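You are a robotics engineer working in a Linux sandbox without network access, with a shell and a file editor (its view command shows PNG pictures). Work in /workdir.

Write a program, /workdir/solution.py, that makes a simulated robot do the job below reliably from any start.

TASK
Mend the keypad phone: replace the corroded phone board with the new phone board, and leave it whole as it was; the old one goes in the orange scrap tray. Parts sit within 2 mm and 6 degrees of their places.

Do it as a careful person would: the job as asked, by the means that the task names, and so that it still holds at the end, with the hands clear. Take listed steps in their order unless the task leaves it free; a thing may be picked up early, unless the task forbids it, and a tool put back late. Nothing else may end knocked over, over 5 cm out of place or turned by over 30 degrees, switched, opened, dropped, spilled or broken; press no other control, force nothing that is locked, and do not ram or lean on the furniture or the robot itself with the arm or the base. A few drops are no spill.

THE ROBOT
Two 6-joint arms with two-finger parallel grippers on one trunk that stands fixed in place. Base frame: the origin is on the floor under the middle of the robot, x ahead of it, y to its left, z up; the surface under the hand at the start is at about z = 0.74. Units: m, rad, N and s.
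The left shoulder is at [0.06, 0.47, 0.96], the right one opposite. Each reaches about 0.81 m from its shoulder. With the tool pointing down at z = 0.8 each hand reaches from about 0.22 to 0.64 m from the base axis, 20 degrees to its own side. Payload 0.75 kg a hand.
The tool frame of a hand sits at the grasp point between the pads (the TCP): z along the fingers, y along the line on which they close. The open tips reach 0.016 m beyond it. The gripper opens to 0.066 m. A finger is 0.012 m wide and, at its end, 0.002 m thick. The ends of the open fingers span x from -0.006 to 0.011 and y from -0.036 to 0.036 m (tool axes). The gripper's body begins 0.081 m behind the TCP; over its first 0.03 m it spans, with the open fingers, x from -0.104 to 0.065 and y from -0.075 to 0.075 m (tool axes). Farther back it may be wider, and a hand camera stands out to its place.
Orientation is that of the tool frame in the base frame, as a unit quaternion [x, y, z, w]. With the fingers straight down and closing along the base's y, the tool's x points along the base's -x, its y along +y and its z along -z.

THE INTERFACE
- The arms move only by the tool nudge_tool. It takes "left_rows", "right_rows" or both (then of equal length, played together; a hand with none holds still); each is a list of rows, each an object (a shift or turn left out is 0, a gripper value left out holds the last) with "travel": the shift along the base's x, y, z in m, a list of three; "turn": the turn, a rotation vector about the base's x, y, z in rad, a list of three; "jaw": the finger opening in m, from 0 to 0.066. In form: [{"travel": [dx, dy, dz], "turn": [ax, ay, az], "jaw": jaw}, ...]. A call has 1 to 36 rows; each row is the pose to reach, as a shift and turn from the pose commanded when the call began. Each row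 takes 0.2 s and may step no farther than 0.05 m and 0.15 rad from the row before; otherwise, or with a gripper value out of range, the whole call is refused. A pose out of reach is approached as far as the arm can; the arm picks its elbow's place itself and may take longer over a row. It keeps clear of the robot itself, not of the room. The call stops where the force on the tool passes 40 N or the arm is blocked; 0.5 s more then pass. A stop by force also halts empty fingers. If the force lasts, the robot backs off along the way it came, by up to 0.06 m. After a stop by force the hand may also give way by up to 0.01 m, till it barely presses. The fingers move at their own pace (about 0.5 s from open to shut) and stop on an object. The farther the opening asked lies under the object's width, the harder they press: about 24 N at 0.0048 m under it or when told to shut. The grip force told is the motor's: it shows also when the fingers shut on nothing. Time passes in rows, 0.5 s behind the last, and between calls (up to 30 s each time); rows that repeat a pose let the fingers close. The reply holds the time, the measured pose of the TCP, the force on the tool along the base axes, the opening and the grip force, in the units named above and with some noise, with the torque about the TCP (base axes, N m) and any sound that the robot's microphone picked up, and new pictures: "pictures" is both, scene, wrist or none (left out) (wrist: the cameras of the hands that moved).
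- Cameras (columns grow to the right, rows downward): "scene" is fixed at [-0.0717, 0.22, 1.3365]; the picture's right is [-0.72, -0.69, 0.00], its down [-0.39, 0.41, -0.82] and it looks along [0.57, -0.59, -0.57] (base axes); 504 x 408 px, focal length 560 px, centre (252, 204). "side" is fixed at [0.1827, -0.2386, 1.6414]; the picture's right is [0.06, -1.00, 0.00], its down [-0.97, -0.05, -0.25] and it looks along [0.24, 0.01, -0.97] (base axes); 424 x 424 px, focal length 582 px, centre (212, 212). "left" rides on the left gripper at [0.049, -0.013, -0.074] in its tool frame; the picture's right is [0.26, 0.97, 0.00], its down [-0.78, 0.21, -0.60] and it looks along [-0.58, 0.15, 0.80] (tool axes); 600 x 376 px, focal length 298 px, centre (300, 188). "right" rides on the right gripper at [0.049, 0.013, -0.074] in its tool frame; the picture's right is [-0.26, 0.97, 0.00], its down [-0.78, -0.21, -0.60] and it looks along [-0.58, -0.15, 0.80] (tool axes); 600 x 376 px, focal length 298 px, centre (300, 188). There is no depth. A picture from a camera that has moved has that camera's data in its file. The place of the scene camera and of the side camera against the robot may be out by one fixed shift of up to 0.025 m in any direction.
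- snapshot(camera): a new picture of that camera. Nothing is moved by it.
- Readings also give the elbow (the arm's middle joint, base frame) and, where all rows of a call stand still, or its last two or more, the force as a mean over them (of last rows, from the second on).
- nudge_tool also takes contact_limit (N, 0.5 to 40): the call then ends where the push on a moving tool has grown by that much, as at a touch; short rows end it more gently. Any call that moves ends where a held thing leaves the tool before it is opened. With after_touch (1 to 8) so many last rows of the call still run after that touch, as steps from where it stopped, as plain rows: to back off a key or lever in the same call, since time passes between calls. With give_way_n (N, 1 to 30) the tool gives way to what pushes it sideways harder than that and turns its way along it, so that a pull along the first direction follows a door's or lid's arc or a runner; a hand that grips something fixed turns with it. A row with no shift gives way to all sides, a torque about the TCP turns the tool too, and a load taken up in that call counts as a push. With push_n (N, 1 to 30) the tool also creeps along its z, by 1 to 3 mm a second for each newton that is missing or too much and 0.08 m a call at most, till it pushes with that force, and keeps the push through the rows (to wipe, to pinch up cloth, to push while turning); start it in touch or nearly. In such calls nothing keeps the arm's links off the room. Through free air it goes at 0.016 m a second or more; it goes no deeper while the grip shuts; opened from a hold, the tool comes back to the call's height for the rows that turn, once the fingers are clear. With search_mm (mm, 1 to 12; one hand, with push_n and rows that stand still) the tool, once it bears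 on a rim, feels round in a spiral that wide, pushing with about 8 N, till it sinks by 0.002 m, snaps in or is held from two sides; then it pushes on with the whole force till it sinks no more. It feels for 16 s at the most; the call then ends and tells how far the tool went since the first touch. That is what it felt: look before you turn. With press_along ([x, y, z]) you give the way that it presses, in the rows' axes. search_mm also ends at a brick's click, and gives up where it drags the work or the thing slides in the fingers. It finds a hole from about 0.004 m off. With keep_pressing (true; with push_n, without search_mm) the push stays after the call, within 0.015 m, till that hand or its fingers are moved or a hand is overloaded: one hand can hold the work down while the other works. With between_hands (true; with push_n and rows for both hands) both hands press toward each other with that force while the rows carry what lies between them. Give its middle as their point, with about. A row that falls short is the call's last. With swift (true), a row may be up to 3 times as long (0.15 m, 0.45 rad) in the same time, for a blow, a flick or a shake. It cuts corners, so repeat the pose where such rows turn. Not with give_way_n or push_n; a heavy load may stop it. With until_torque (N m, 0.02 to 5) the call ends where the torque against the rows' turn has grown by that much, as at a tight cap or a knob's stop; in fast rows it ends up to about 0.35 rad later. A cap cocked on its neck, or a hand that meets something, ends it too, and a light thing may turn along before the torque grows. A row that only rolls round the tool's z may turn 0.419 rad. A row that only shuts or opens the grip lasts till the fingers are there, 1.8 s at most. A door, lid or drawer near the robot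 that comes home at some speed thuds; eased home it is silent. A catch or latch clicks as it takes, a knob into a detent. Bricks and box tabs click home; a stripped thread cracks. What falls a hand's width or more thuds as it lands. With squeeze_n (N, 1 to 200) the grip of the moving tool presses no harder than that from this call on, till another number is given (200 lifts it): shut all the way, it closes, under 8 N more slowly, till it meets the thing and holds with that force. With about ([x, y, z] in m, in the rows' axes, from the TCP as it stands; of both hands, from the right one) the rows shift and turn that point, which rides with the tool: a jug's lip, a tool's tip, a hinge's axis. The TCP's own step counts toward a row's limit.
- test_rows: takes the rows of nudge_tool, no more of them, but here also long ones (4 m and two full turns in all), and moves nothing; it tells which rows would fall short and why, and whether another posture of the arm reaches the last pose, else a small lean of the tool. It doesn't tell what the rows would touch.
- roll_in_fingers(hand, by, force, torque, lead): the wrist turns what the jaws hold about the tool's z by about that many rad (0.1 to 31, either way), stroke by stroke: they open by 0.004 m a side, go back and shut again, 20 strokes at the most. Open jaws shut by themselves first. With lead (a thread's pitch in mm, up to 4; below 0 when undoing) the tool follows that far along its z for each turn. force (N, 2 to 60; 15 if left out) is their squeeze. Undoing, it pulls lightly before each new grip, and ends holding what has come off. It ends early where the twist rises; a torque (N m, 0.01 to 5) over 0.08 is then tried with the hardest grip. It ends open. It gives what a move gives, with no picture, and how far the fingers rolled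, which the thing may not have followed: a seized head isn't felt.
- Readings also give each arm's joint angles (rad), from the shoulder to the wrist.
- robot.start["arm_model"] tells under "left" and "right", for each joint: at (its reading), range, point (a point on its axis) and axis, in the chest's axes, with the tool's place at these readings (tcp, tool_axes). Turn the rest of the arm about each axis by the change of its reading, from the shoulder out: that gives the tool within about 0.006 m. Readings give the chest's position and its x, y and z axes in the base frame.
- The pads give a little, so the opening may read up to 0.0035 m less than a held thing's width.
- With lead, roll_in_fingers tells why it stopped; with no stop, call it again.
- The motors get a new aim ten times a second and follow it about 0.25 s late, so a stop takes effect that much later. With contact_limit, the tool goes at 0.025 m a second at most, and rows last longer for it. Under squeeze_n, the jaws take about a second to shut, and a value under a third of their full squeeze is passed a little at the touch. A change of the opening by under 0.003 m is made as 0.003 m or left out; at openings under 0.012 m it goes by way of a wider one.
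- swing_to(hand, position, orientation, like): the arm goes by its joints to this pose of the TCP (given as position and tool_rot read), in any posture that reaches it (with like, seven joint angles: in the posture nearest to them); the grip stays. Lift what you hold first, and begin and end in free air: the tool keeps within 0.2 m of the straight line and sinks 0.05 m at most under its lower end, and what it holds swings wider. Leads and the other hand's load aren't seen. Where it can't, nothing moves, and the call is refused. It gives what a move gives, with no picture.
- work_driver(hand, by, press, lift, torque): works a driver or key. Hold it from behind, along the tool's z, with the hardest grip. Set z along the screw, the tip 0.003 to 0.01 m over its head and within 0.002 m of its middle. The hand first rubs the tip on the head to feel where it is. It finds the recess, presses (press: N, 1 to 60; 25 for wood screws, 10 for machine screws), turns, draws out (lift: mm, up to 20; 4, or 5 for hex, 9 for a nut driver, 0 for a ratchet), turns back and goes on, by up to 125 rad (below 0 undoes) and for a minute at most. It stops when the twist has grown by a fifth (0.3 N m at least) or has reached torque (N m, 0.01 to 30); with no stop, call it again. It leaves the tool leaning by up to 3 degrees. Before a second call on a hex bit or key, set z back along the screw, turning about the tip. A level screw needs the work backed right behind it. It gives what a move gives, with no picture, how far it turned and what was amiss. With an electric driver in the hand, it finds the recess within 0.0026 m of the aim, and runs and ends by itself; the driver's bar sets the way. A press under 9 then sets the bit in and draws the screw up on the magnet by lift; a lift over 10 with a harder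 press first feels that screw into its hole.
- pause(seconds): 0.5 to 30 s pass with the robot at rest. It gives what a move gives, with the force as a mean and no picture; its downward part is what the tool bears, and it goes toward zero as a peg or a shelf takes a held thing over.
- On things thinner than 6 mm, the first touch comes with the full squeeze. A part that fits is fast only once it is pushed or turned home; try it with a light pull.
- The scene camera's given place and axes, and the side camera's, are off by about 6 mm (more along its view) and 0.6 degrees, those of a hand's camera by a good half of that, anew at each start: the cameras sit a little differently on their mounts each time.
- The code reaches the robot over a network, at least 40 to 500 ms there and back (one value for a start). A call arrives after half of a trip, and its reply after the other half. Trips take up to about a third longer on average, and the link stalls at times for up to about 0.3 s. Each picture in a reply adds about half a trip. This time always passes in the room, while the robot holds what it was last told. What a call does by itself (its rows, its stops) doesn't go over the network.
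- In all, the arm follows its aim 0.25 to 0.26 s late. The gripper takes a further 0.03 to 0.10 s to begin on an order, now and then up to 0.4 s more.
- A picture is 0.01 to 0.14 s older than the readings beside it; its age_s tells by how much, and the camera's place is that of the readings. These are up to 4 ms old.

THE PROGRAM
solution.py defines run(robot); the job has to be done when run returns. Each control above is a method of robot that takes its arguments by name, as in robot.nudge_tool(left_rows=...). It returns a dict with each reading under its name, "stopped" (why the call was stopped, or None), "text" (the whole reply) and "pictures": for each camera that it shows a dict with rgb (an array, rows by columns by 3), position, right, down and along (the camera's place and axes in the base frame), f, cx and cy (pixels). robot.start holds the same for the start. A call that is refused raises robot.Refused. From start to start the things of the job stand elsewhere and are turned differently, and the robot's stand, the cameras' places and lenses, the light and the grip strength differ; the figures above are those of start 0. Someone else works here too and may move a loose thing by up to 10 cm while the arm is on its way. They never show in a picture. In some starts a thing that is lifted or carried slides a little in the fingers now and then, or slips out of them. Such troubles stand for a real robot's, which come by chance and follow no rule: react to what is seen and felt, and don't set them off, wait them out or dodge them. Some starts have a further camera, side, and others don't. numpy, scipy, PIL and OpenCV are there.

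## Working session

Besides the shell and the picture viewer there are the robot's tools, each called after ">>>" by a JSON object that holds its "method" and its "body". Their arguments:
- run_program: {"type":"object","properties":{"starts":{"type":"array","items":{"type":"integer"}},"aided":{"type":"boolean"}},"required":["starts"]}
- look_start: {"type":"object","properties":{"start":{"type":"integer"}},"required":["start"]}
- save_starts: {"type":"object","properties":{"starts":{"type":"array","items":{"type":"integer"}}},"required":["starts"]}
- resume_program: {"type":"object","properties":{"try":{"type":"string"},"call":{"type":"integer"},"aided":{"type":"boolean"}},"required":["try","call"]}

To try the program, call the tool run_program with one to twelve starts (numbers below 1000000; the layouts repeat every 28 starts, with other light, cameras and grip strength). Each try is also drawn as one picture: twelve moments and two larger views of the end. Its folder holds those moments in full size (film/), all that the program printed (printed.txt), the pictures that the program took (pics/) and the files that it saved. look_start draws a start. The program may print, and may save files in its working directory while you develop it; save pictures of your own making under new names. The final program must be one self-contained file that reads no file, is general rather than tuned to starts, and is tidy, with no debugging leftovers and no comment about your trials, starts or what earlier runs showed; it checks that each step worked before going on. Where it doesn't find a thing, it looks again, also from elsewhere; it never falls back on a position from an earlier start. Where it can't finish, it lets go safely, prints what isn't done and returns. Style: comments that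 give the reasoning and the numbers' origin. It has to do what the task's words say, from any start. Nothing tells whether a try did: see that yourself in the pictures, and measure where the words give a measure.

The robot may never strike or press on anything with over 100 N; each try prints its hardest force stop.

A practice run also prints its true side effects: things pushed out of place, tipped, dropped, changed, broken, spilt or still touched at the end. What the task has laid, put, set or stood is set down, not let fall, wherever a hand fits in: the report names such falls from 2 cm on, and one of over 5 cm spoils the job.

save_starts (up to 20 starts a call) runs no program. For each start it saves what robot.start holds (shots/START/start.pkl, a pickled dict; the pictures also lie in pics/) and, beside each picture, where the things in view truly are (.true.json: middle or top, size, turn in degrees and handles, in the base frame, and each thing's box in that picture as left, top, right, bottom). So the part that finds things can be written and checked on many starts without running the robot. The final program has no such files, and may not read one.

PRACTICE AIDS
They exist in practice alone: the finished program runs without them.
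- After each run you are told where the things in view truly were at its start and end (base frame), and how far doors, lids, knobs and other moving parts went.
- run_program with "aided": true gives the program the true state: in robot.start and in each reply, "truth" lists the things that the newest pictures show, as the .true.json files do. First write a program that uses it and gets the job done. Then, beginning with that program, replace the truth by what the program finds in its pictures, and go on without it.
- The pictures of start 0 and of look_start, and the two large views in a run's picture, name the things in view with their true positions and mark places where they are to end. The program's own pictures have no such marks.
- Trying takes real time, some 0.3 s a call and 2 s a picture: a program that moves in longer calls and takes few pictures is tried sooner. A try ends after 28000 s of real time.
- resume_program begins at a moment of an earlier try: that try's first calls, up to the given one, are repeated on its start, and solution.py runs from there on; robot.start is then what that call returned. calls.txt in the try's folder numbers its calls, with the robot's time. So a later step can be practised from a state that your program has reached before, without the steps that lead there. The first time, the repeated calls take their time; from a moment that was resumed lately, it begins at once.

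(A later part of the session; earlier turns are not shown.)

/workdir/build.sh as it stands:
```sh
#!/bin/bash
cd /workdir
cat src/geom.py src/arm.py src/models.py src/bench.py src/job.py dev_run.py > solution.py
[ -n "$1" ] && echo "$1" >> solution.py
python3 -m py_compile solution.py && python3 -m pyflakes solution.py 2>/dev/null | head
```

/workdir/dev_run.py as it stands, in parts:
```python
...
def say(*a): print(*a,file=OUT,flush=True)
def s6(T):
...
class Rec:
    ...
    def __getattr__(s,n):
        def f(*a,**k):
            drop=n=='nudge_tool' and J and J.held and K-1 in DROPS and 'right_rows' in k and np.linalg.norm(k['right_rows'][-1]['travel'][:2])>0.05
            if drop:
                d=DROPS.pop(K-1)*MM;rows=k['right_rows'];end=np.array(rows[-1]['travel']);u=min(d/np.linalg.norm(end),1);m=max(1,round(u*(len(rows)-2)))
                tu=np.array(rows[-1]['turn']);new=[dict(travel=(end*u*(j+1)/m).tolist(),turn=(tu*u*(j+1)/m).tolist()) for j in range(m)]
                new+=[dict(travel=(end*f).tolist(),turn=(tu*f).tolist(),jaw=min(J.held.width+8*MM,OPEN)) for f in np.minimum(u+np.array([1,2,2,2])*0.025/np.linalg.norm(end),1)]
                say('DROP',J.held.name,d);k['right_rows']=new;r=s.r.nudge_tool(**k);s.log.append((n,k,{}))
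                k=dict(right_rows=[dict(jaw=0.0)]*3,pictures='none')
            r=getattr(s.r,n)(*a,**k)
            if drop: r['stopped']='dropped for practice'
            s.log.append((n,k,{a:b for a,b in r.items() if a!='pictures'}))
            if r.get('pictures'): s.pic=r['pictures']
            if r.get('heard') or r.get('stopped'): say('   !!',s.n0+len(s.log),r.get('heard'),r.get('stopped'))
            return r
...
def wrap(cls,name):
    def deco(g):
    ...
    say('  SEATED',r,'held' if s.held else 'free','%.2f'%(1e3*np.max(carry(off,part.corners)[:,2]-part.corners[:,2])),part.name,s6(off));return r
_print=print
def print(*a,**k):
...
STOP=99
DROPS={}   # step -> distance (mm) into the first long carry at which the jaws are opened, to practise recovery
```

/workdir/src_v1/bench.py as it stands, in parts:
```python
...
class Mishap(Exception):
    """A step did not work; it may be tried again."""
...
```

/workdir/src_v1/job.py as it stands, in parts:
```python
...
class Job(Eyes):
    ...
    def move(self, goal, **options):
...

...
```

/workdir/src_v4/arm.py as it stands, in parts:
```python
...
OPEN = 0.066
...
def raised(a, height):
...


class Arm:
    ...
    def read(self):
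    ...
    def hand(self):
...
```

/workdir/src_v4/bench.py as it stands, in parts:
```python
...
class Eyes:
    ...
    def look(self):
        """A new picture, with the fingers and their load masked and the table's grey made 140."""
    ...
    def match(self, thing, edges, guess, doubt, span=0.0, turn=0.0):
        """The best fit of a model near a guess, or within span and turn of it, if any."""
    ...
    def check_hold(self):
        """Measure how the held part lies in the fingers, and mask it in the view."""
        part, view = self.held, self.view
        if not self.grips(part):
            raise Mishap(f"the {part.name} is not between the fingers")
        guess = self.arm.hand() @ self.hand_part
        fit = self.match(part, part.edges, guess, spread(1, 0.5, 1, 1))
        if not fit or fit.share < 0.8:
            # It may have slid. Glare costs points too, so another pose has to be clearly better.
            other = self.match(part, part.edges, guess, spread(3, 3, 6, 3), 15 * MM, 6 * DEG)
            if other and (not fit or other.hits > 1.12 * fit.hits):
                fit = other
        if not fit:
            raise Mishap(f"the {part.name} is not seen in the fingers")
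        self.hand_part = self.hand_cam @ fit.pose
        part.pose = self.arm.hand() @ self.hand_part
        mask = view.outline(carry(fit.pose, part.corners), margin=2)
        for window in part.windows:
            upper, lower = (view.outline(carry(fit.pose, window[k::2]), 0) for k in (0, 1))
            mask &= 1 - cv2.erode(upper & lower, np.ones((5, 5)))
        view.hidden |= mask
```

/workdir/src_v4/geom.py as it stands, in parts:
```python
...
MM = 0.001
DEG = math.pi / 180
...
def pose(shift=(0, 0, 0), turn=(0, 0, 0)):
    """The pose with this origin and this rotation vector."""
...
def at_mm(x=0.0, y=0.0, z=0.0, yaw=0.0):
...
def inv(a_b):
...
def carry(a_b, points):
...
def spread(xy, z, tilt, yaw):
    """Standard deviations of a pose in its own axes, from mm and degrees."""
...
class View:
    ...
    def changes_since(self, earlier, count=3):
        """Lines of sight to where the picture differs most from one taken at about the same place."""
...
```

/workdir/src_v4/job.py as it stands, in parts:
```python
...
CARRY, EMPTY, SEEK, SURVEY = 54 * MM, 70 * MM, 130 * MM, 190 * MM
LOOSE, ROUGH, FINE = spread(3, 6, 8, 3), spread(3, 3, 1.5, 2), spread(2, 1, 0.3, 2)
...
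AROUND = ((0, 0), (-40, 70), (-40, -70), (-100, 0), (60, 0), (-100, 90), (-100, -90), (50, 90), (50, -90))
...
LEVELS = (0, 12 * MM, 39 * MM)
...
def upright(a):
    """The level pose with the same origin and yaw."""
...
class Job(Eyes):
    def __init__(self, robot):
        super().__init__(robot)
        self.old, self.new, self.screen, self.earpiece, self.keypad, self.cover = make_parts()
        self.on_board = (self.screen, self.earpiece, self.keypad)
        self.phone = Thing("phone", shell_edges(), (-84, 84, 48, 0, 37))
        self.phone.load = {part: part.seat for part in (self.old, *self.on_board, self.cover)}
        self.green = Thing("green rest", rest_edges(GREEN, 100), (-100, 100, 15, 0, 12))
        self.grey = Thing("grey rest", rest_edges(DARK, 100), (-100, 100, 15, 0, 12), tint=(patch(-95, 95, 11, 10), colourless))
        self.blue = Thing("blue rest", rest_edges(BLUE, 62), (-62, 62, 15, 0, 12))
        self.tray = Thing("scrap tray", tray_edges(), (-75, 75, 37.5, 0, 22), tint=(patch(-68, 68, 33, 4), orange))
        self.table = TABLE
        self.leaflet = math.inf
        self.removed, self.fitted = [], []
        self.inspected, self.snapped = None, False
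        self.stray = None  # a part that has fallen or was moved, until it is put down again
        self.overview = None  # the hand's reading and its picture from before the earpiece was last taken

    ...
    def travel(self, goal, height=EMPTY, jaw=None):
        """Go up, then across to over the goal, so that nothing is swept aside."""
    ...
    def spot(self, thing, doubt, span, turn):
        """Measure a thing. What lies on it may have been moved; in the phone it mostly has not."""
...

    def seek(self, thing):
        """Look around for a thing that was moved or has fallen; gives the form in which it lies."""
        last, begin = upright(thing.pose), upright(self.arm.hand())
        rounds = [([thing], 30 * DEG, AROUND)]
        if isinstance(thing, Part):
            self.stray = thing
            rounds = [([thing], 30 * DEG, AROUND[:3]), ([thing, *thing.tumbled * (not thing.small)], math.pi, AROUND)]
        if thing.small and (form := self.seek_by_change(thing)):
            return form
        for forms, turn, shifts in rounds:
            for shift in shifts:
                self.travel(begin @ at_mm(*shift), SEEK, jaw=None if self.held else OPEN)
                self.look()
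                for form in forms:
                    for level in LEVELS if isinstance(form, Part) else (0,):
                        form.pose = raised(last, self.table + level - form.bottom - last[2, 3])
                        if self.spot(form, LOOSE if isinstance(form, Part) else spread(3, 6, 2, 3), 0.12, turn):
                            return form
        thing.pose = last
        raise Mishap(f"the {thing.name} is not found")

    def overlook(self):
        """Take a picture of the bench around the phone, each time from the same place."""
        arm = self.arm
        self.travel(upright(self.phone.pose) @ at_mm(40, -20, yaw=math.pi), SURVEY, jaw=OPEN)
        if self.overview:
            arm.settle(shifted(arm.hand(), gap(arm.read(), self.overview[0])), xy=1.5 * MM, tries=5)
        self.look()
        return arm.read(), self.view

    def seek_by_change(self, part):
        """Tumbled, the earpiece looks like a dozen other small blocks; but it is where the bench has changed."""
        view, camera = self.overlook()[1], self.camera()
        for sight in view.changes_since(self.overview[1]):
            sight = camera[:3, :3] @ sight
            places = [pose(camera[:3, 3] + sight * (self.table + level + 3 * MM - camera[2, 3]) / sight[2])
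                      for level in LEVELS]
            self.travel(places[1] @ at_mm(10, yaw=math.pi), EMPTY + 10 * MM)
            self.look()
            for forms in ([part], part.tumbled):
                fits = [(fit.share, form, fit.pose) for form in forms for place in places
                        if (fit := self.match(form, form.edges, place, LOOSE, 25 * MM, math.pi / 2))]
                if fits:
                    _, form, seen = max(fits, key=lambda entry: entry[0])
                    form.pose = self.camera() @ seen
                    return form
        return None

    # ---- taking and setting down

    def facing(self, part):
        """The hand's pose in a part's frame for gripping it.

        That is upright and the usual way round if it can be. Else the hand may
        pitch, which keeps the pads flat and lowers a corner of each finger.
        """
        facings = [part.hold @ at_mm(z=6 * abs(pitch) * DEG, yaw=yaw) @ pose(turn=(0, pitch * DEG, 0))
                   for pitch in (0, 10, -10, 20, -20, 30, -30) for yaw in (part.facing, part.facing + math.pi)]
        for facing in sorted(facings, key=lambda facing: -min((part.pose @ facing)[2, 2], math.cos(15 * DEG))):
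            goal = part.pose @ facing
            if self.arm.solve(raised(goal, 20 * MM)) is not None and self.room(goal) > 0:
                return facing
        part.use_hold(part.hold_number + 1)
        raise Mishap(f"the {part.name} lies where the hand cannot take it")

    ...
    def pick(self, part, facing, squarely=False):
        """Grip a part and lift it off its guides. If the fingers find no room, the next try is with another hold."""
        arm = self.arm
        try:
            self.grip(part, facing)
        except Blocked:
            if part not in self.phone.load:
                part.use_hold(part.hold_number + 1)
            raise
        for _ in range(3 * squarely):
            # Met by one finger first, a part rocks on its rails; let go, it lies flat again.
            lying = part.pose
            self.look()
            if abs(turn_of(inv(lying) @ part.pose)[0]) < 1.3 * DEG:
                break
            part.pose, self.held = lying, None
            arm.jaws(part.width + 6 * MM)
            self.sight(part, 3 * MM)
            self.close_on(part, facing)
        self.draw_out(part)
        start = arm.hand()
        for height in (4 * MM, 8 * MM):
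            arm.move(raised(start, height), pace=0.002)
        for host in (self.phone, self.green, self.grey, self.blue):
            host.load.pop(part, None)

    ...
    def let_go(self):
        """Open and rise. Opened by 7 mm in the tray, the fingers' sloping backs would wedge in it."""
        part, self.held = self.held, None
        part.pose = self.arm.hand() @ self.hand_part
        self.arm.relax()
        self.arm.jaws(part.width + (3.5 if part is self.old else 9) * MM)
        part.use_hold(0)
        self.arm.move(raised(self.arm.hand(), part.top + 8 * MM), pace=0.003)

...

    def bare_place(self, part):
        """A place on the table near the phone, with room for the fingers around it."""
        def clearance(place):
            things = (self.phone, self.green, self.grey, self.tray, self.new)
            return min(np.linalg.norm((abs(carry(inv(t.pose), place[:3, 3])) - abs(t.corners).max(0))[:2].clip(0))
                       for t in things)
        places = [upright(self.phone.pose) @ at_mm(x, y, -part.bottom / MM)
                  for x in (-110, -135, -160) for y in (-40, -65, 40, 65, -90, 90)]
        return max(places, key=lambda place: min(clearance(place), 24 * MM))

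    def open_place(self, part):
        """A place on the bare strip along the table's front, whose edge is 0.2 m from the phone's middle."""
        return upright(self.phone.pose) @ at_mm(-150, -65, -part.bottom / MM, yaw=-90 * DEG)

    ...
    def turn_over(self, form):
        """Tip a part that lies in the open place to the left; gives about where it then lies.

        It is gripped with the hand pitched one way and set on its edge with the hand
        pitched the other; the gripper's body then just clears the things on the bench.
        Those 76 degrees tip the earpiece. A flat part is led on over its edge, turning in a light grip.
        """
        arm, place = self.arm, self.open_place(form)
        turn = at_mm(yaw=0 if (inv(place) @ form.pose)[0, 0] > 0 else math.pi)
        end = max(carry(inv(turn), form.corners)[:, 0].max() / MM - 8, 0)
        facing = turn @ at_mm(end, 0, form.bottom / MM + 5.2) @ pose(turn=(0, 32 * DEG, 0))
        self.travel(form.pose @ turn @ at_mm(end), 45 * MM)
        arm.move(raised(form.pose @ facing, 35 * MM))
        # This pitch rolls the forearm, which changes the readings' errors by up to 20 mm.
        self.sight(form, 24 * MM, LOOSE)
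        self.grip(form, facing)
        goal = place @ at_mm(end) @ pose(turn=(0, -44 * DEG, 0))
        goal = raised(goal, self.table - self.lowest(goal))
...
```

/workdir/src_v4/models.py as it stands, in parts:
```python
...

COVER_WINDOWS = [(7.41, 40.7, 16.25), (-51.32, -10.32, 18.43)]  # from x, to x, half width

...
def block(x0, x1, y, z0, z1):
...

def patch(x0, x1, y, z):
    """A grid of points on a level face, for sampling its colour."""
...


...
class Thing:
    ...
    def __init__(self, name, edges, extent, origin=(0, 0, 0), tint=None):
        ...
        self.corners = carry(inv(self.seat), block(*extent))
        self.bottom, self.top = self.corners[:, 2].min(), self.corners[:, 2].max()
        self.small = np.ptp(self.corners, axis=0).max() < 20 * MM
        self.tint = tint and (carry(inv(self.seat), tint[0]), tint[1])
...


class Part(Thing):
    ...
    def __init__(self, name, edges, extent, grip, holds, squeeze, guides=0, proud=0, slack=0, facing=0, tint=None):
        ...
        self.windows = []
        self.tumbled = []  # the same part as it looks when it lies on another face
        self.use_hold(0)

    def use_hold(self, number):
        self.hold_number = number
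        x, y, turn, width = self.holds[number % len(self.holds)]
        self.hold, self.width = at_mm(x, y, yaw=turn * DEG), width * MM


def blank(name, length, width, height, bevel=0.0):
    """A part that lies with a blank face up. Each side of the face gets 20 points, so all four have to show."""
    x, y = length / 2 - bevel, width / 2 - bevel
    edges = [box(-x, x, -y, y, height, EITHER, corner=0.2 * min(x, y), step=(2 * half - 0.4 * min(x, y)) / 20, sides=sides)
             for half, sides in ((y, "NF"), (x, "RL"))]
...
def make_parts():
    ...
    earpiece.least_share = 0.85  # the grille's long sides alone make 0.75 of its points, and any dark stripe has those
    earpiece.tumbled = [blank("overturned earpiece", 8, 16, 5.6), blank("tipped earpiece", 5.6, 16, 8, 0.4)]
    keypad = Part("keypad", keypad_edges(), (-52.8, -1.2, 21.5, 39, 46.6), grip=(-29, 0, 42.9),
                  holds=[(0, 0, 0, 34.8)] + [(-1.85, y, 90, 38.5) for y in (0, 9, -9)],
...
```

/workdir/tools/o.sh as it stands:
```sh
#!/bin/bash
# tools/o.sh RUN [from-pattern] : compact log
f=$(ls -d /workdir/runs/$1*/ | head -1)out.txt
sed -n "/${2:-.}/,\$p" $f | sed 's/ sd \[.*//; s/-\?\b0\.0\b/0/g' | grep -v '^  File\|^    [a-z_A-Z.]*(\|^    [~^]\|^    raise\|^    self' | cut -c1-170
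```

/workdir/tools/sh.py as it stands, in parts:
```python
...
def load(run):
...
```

```bash
cd /workdir; python3 - <<'EOF'
import re
p='src/models.py'; s=open(p).read()
s=s.replace('''        self.tumbled = []  # the same part as it looks when it lies on another face
        self.use_hold(0)

    def use_hold(self, number):
        self.hold_number = number
        x, y, turn, width = self.holds[number % len(self.holds)]
        self.hold, self.width = at_mm(x, y, yaw=turn * DEG), width * MM
''','''        self.tumbled = []  # the same part as it looks when it lies on another face
        self.forget_holds()

    def use_hold(self, number):
        self.hold_number = number
        x, y, turn, width = self.holds[number]
        self.hold, self.width = at_mm(x, y, yaw=turn * DEG), width * MM

    def forget_holds(self):
        """The part lies anew, so no hold has failed yet."""
        self.failed_holds = []
        self.use_hold(0)
''')
s=s.replace('''    earpiece.tumbled = [blank("overturned earpiece", 8, 16, 5.6), blank("tipped earpiece", 5.6, 16, 8, 0.4)]
''','''    earpiece.tumbled = [blank("overturned earpiece", 8, 16, 5.6), blank("tipped earpiece", 5.6, 16, 8, 0.4),
                        blank("standing earpiece", 5.6, 8, 16, 0.4)]
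''')
s=s.replace('''def patch(x0, x1, y, z):''','''def beside(corners, points):
    """How far points lie outside an upright block, seen from above; below 0 inside."""
    return np.maximum(corners.min(0) - points, points - corners.max(0))[..., :2].max(-1)


def patch(x0, x1, y, z):''')
s=s.replace('''        self.bottom, self.top = self.corners[:, 2].min(), self.corners[:, 2].max()
''','''        self.solids = [self.corners]
        self.bottom, self.top = self.corners[:, 2].min(), self.corners[:, 2].max()
''')
open(p,'w').write(s)

p='src/bench.py'; s=open(p).read()
s=s.replace('''        guess = self.arm.hand() @ self.hand_part
        fit = self.match(part, part.edges, guess, spread(1, 0.5, 1, 1))
''','''        if part.width < 10 * MM:
            return  # fingers that stand so close hide what they hold
        guess = self.arm.hand() @ self.hand_part
        fit = self.match(part, part.edges, guess, spread(1, 0.5, 1, 1))
''')
open(p,'w').write(s)

p='src/job.py'; s=open(p).read()
s=s.replace('''        self.phone.load = {part''','''        self.phone.solids = [block(-83.3, 83.3, 47.3, 0, 11.7), block(-69.8, 69.8, 25.6, 11.7, 35)]
        self.phone.load = {part''')
old=s[s.index('    def seek(self, thing):'):s.index('    def overlook(self):')]
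new='''    def seek(self, thing):
        """Find a thing that was moved or has fallen; gives the form in which it lies."""
        if not isinstance(thing, Part):
            return self.seek_around(thing, [([thing], 30 * DEG, AROUND)])
        self.stray = thing
        rounds = [([thing], 30 * DEG, AROUND[:3]), ([thing, *thing.tumbled * (not thing.small)], math.pi, AROUND)]
        form = thing.small and self.seek_by_change(thing) or self.seek_around(thing, rounds)
        self.choose_hold(form)
        return form

    def seek_around(self, thing, rounds):
        """Each round names the forms to look for, how far they may be turned, and from where to look."""
        last, begin = upright(thing.pose), upright(self.arm.hand())
        for forms, turn, shifts in rounds:
            for shift in shifts:
                self.travel(begin @ at_mm(*shift), SEEK, jaw=None if self.held else OPEN)
                self.look()
                for form in forms:
                    for level in LEVELS if isinstance(form, Part) else (0,):
                        form.pose = raised(last, self.table + level - form.bottom - last[2, 3])
                        if self.spot(form, LOOSE if isinstance(form, Part) else spread(3, 6, 2, 3), 0.12, turn):
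                            return form
        thing.pose = last
        raise Mishap(f"the {thing.name} is not found")

'''
s=s.replace(old,new)
old=s[s.index('    def seek_by_change(self, part):'):s.index('    # ---- taking and setting down')]
new='''    def seek_by_change(self, part):
        """Tumbled, the earpiece looks like a dozen other small blocks; but it is where the bench has changed."""
        view, camera = self.overlook()[1], self.camera()
        for sight in view.changes_since(self.overview[1]):
            sight = camera[:3, :3] @ sight / np.linalg.norm(sight)
            places = [pose(camera[:3, 3] + sight * (self.table + level + 3 * MM - camera[2, 3]) / sight[2])
                      for level in LEVELS]
            self.travel(places[1] @ at_mm(10, yaw=math.pi), EMPTY + 10 * MM)
            self.look()
            for forms in ([part], part.tumbled):
                fits = [(fit.share, form, self.camera() @ fit.pose) for form in forms for place in places
                        if (fit := self.match(form, form.edges, place, LOOSE, 25 * MM, math.pi / 2))]
                # Between the two postures the readings' errors change by up to 8 mm.
                fits = [entry for entry in fits
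                        if np.linalg.norm(np.cross(entry[2][:3, 3] - camera[:3, 3], sight)) < 12 * MM]
                if fits:
                    _, form, form.pose = max(fits, key=lambda entry: entry[0])
                    return form
        self.travel(upright(part.pose) @ at_mm(yaw=math.pi), SEEK)
        return None

'''
s=s.replace(old,new)
s=s.replace('''    def facing(self, part):
        """The hand's pose''','''    def solids(self, without):
        """The upright blocks that stand on the bench: for each a pose, and its corners in that frame."""
        hosts = (self.phone, self.green, self.grey, self.blue, self.tray)
        places = {self.earpiece: self.earpiece.pose, self.new: self.new.pose}
        for host in hosts:
            places |= {host: host.pose} | {part: host.pose @ spot for part, spot in host.load.items()}
        return [(place, corners) for thing, place in places.items() if thing is not without
                for corners in thing.solids]

    def choose_hold(self, form):
        """Of the holds that have failed least often, take the first that leaves the fingers 4 mm of room."""
        solids = [(inv(place), corners, carry(place, corners)[:, 2].max()) for place, corners in self.solids(self.stray)]
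        floor = max([self.table] + [top for frame, corners, top in solids
                                    if beside(corners, carry(frame, form.pose[:3, 3])) < 0])

        def merit(number):
            form.use_hold(number)
            room = 4 * MM
            for frame, corners, top in solids:
                if (rise := top - (floor - form.bottom)) > 0:
                    fingers = carry(frame @ upright(form.pose) @ form.hold, finger_sections(form.width + 9 * MM, rise))
                    room = min(room, beside(corners, fingers).min())
            return -form.failed_holds.count(number), room
        form.use_hold(max(range(len(form.holds)), key=merit))

    def facing(self, part):
        """The hand's pose''')
s=s.replace('''        part.use_hold(part.hold_number + 1)
        raise Mishap(f"the {part.name} lies where''','''        part.failed_holds.append(part.hold_number)
        raise Mishap(f"the {part.name} lies where''')
s=s.replace('''            if part not in self.phone.load:
                part.use_hold(part.hold_number + 1)
            raise
''','''            if part not in self.phone.load:
                part.failed_holds.append(part.hold_number)
                self.stray = self.stray or part
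            raise
''')
s=s.replace('''        part.use_hold(0)
        self.arm.move(raised(self.arm.hand(), part.top''','''        part.forget_holds()
        self.arm.move(raised(self.arm.hand(), part.top''')
s=s.replace('''            part.use_hold(0)
        if self.held in part.tumbled''','''            part.forget_holds()
        if self.held in part.tumbled''')
old=s[s.index('    def bare_place(self, part):'):s.index('    def open_place(self, part):')]
new='''    def bare_place(self, part):
        """A place on the table near the phone, with room for the fingers around it."""
        def room(place):
            return min(24 * MM, *(beside(corners, carry(inv(at), place[:3, 3])) for at, corners in self.solids(part)))
        return max((upright(self.phone.pose) @ at_mm(x, y, -part.bottom / MM)
                    for x in (-110, -135, -160) for y in (-40, -65, 40, 65, -90, 90)), key=room)

'''
s=s.replace(old,new)
open(p,'w').write(s)

p='src/models.py'; s=open(p).read()
s=s.replace('''COVER_WINDOWS = [''','''def finger_sections(opening, height):
    """Points around both fingers at a height over their ends; their backs slope by 0.41."""
    x, back = 6 * MM + 0.3 * height, 2.1 * MM + 0.41 * height
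    return np.array([(k * x, side * (opening / 2 + y), height) for k in (-1, 0, 1) for y in (0, back) for side in (1, -1)])


COVER_WINDOWS = [''')
open(p,'w').write(s)
EOF
grep -n "use_hold\|hold_number" src/*.py; grep DROP runs/037_start*/out.txt; grep "CHECKPOINT 2" runs/037_start*/out.txt
```

```text
src/job.py:229:            form.use_hold(number)
src/job.py:236:        form.use_hold(max(range(len(form.holds)), key=merit))
src/job.py:250:        part.failed_holds.append(part.hold_number)
src/job.py:332:                part.failed_holds.append(part.hold_number)
src/models.py:209:    def use_hold(self, number):
src/models.py:210:        self.hold_number = number
src/models.py:217:        self.use_hold(0)
runs/037_start19/out.txt:DROP earpiece 0.1232864044637996
runs/037_start20/out.txt:DROP earpiece 0.03080970400725237
runs/037_start21/out.txt:DROP earpiece 0.11827765718007309
runs/037_start22/out.txt:DROP earpiece 0.12641205226629196
runs/037_start23/out.txt:DROP earpiece 0.0373041196274121
runs/037_start24/out.txt:DROP earpiece 0.07312841249502847
runs/037_start19/out.txt:CHECKPOINT 2 call 69
runs/037_start20/out.txt:CHECKPOINT 2 call 81
runs/037_start21/out.txt:CHECKPOINT 2 call 84
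runs/037_start22/out.txt:CHECKPOINT 2 call 126
runs/037_start23/out.txt:CHECKPOINT 2 call 147
runs/037_start24/out.txt:CHECKPOINT 2 call 87
```

```bash
cd /workdir; python3 - <<'EOF'
p='src/job.py'; s=open(p).read()
s=s.replace('''        arm, place = self.arm, self.open_place(form)
        turn =''','''        arm, place = self.arm, self.open_place(form)
        form.use_hold(0)
        turn =''')
open(p,'w').write(s)
p='dev_run.py'; s=open(p).read()
s=s.replace('''_print=print''','''@wrap(Job,'choose_hold')
def w_ch(o,s,form):
    o(s,form);say('  HOLD',form.name,form.hold_number,form.failed_holds,s6(inv(s.phone.pose)@form.pose))
_print=print''')
open(p,'w').write(s)
EOF
sed -i 's/FELT\\|DROP\\|STEP"/FELT\\|DROP\\|STEP\\|HOLD"/' tools/r.sh; cat tools/r.sh
./build.sh "STOP=3;DROPS={2:118.27765718007309}"
```

```text
#!/bin/bash
# tools/r.sh RUN : what happened after the first trouble
tools/o.sh $1 "${2:-PRINT}" | grep "#\|jaws\|PRINT\|FELT\|DROP\|STEP\|HOLD" | grep -v "seek.*BAD" | sed 's/measure<//; s/ d \[[^]]*\]//' | cut -c1-${3:-105}
```

>>> {"method": "resume_program", "body": {"try": "037_start21", "call": 84}}

```text
start 21: the program ran to its end; ended at 616 s after 307 calls; force stops 0; side effects: none; picture: runs/038_start21/film.png
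truly, at the start (base frame, m): new phone board middle [0.471, -0.139, 0.755], turned -94.0 degrees; small phone screen middle [0.467, -0.245, 0.782], turned -90.0 degrees; black keypad middle [0.418, -0.245, 0.783], turned -90.0 degrees; red front cover middle [0.445, -0.245, 0.78], turned -90.0 degrees; scrap top [0.445, -0.05, 0.744], turned -90.0 degrees; woofer middle [0.315, 0.105, 0.756], turned -90.0 degrees; orange scrap tray middle [0.445, -0.05, 0.751], turned -90.0 degrees; woofer middle [0.405, 0.105, 0.756], turned -90.0 degrees; blue board rest middle [0.47, -0.139, 0.746], turned -94.0 degrees; grey parts rest middle [0.43, -0.35, 0.746], turned -90.0 degrees; green parts rest middle [0.43, -0.425, 0.746], turned -90.0 degrees; tweeter middle [0.49, 0.105, 0.752], turned -90.0 degrees; phone holder middle [0.445, -0.245, 0.762], turned -90.0 degrees; grey front panel middle [0.405, 0.197, 0.748], turned -90.0 degrees; phone leaflet middle [0.616, -0.234, 0.887], turned -91.0 degrees; brown speaker cabinet middle [0.405, 0.3, 0.771], turned -90.0 degrees
truly, at the end (base frame, m): new phone board middle [0.471, -0.139, 0.755], turned -94.0 degrees; small phone screen middle [0.466, -0.245, 0.782], turned -90.0 degrees; earpiece middle [0.336, -0.291, 0.742], turned 89.0 degrees; black keypad middle [0.382, -0.351, 0.756], turned -90.0 degrees; red front cover middle [0.431, -0.425, 0.758], turned -90.0 degrees; corroded phone board middle [0.445, -0.245, 0.779], turned -90.0 degrees; scrap top [0.445, -0.05, 0.744], turned -90.0 degrees; phone holder middle [0.445, -0.245, 0.762], turned -90.0 degrees; grey parts rest middle [0.43, -0.35, 0.746], turned -90.0 degrees; green parts rest middle [0.43, -0.425, 0.746], turned -90.0 degrees; blue board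 rest middle [0.47, -0.139, 0.746], turned -94.0 degrees; woofer middle [0.315, 0.105, 0.756], turned -90.0 degrees; phone leaflet middle [0.616, -0.234, 0.887], turned -91.0 degrees; brown speaker cabinet middle [0.405, 0.3, 0.771], turned -90.0 degrees; grey front panel middle [0.405, 0.197, 0.748], turned -90.0 degrees; woofer middle [0.405, 0.105, 0.756], turned -90.0 degrees
a move was dropped for practice
the earpiece has slipped out of the fingers
a move was stopped in row 7 (right hand): the force on the tool changed by as much as was 
a move was stopped in row 10 (right hand): the force on the tool changed by as much as was
the standing earpiece is not seen under the fingers
calls 391 pics 38 286s
```

```bash
cd /workdir; tools/r.sh 038_start21 | cut -c1-120
```

```text
PRINT c132 a move was dropped for practice
PRINT c133 the earpiece has slipped out of the fingers
    jaws c134 [0.7 -0.7 0.2|-0.2 -0.2 -0.1] w 4.0 g 0 b -0.7
  #7 c143 seek_by_change<seek<visit standing earpiece 80 1.00  hand [20.1 -3.3 82.7|0.1 0 -2.5]
  #7 c143 seek_by_change<seek<visit standing earpiece 73 0.91  hand [16.3 -7.9 76.8|0.1 0 -19.8]
  #7 c143 seek_by_change<seek<visit standing earpiece 73 0.91  hand [-15.0 15.2 29.2|0.1 0 89.2]
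  HOLD standing earpiece 3 [] [-59.6 -72.4 -2.7|0.2 0.3 1.6]
  #8 c148 spot<visit standing earpiece 80 1.00  hand [-4.5 1.9 76.9|-0.2 0.1 -90.8]
  #9 c150 sight<grip standing earpiece 79 0.99  hand [2.0 5.0 8.1|-0.2 -0.2 -95.3]
  #10 c167 sight<feel_under standing earpiece 40 1.00  hand [-5.1 1.0 2.3|-3.0 1.5 -86.5]
  FELT -0.7 standing earpiece
  #11 c182 sight<close_on standing earpiece 79 0.99  hand [0.2 3.4 0.5|0 0.3 -90.0]
  #12 c196 sight<close_on standing earpiece 79 0.99  hand [-0.7 4.2 0.6|-0.1 0.4 -91.0]
  #13 c210 sight<close_on standing earpiece 80 1.00  hand [0 3.6 0.5|0 0.2 -90.9]
  #14 c222 sight<close_on standing earpiece 75 0.94  hand [-0.3 3.6 -0.2|-0.4 -0.3 -89.5]
    jaws c223 [-0.1 0.3 0|0.2 0.2 0] w 4.4 g 11.7 b 0.2
    jaws c239 [0.9 0.6 0|0.2 -0.2 0] w 14.4 g 0.1 b 0.2
  #15 c247 sight<turn_over standing earpiece 60 1.00  hand [-3.1 10.7 61.7|0.2 32.7 1.7]
PRINT c248 a move was stopped in row 7 (right hand): the force on the tool changed by as much as was 
    jaws c250 [0.3 -0.1 0.1|-0.1 0.2 -0.4] w 20.8 g 0 b 3.8
  #17 c262 seek_by_change<seek<visit standing earpiece 79 0.99  hand [32.6 18.5 47.3|-0.2 0 -0.6]
  #18 c264 seek_by_change<seek<visit earpiece 42 0.88  hand [24.8 28.4 33.7|0.3 -0.1 -1.4]
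  #21 c275 spot<seek_around earpiece 44 0.92  hand [-13.1 -127.7 125.1|0.4 0.5 -1.1]
  HOLD earpiece 1 [] [-91.9 -115.1 5.5|-0.1 0.4 -89.0]
  #22 c281 spot<visit earpiece 42 0.88  hand [-2.1 10.3 78.5|0.2 -0.2 90.1]
PRINT c282 a move was stopped in row 10 (right hand): the force on the tool changed by as much as was
    jaws c284 [0 -0.1 0.1|-0.1 0 0] w 17.6 g 0 b 1.0
  #24 c293 seek_by_change<seek<visit standing earpiece 80 1.00  hand [-5.8 -25.2 76.7|-0.1 0 88.5]
  HOLD standing earpiece 0 [] [-150.1 -67.6 4.6|0.4 0.1 90.2]
  #25 c298 spot<visit standing earpiece 76 0.95  hand [-0.7 -0.6 80.4|-0.2 0.2 -172.9]
  #26 c305 sight<turn_over standing earpiece 74 0.93  hand [0.6 -10.5 33.0|-2.3 -32.6 -5.9]
  #27 c307 sight<grip standing earpiece 78 0.97  hand [-7.5 6.0 16.7|-0.6 -33.0 -2.8]
  #28 c326 sight<feel_under standing earpiece 79 0.99  hand [-7.8 7.9 7.2|3.0 -32.4 -0.8]
  FELT 1.1 standing earpiece
  #29 c331 sight<close_on standing earpiece 40 0.50 BAD hand [0.2 -0.8 2.2|0.4 -31.5 0.5]
PRINT c331 the standing earpiece is not seen under the fingers
    jaws c333 [0.2 0.1 0.1|0 0 -0.1] w 16.4 g 0 b -0.3
  #31 c346 seek_by_change<seek<visit earpiece 48 1.00  hand [23.5 -3.1 79.2|0.2 -0.1 -1.1]
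  #31 c346 seek_by_change<seek<visit earpiece 48 1.00  hand [22.0 -2.7 75.4|0.2 -0.1 -1.0]
  HOLD earpiece 0 [1] [-150.2 -55.9 1.3|0.2 0.3 0]
  #32 c348 spot<visit earpiece 48 1.00  hand [-1.6 0.1 66.9|-0.4 0 -0.8]
  #33 c350 sight<grip earpiece 48 1.00  hand [0.9 -1.8 8.2|0 -0.1 -0.8]
  #34 c362 sight<feel_under earpiece 48 1.00  hand [-3.3 -2.0 2.7|-0.9 1.7 -0.6]
  FELT -1.9 earpiece
  #35 c369 sight<close_on earpiece 48 1.00  hand [0.6 -0.5 0.3|-0.1 0 0]
    jaws c370 [-0.1 0.7 0.1|0.1 -0.1 0.1] w 15.2 g 8.7 b 0.9
  #36 c373 check_hold<look<remove earpiece 42 1.00  hand [0.7 0 0.4|0 -0.1 -0.1]
    jaws c385 [0.3 0.3 0|0.1 -0.1 0] w 25.2 g 0.1 b 0.4
  #37 c387 lay_aside<remove earpiece 48 1.00  hand [-1.4 -0.6 9.1|0 0.5 -0.3]
PRINT c391 calls 391 pics 38 286s
```

```bash
cd /workdir; python3 - <<'EOF'
p='dev_run.py'; s=open(p).read()
s=s.replace("d=DROPS.pop(K-1)*MM;rows=k['right_rows'];end=np.array(rows[-1]['travel']);u=","d=DROPS.pop(K-1);rows=k['right_rows'];end=np.array(rows[-1]['travel']);d=d*MM if d>1 else d*np.linalg.norm(end);u=")
s=s.replace("DROPS={} ","RNG=np.random.default_rng(os.getpid()+int(time.time()))\nDROPS={} ")
open(p,'w').write(s)
EOF
./build.sh "DROPS={int(RNG.choice([0,1,3,4])):RNG.uniform(.1,.95),int(RNG.choice([5,6,7,8,9])):RNG.uniform(.1,.95)}"
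```

```text
(no output)
```

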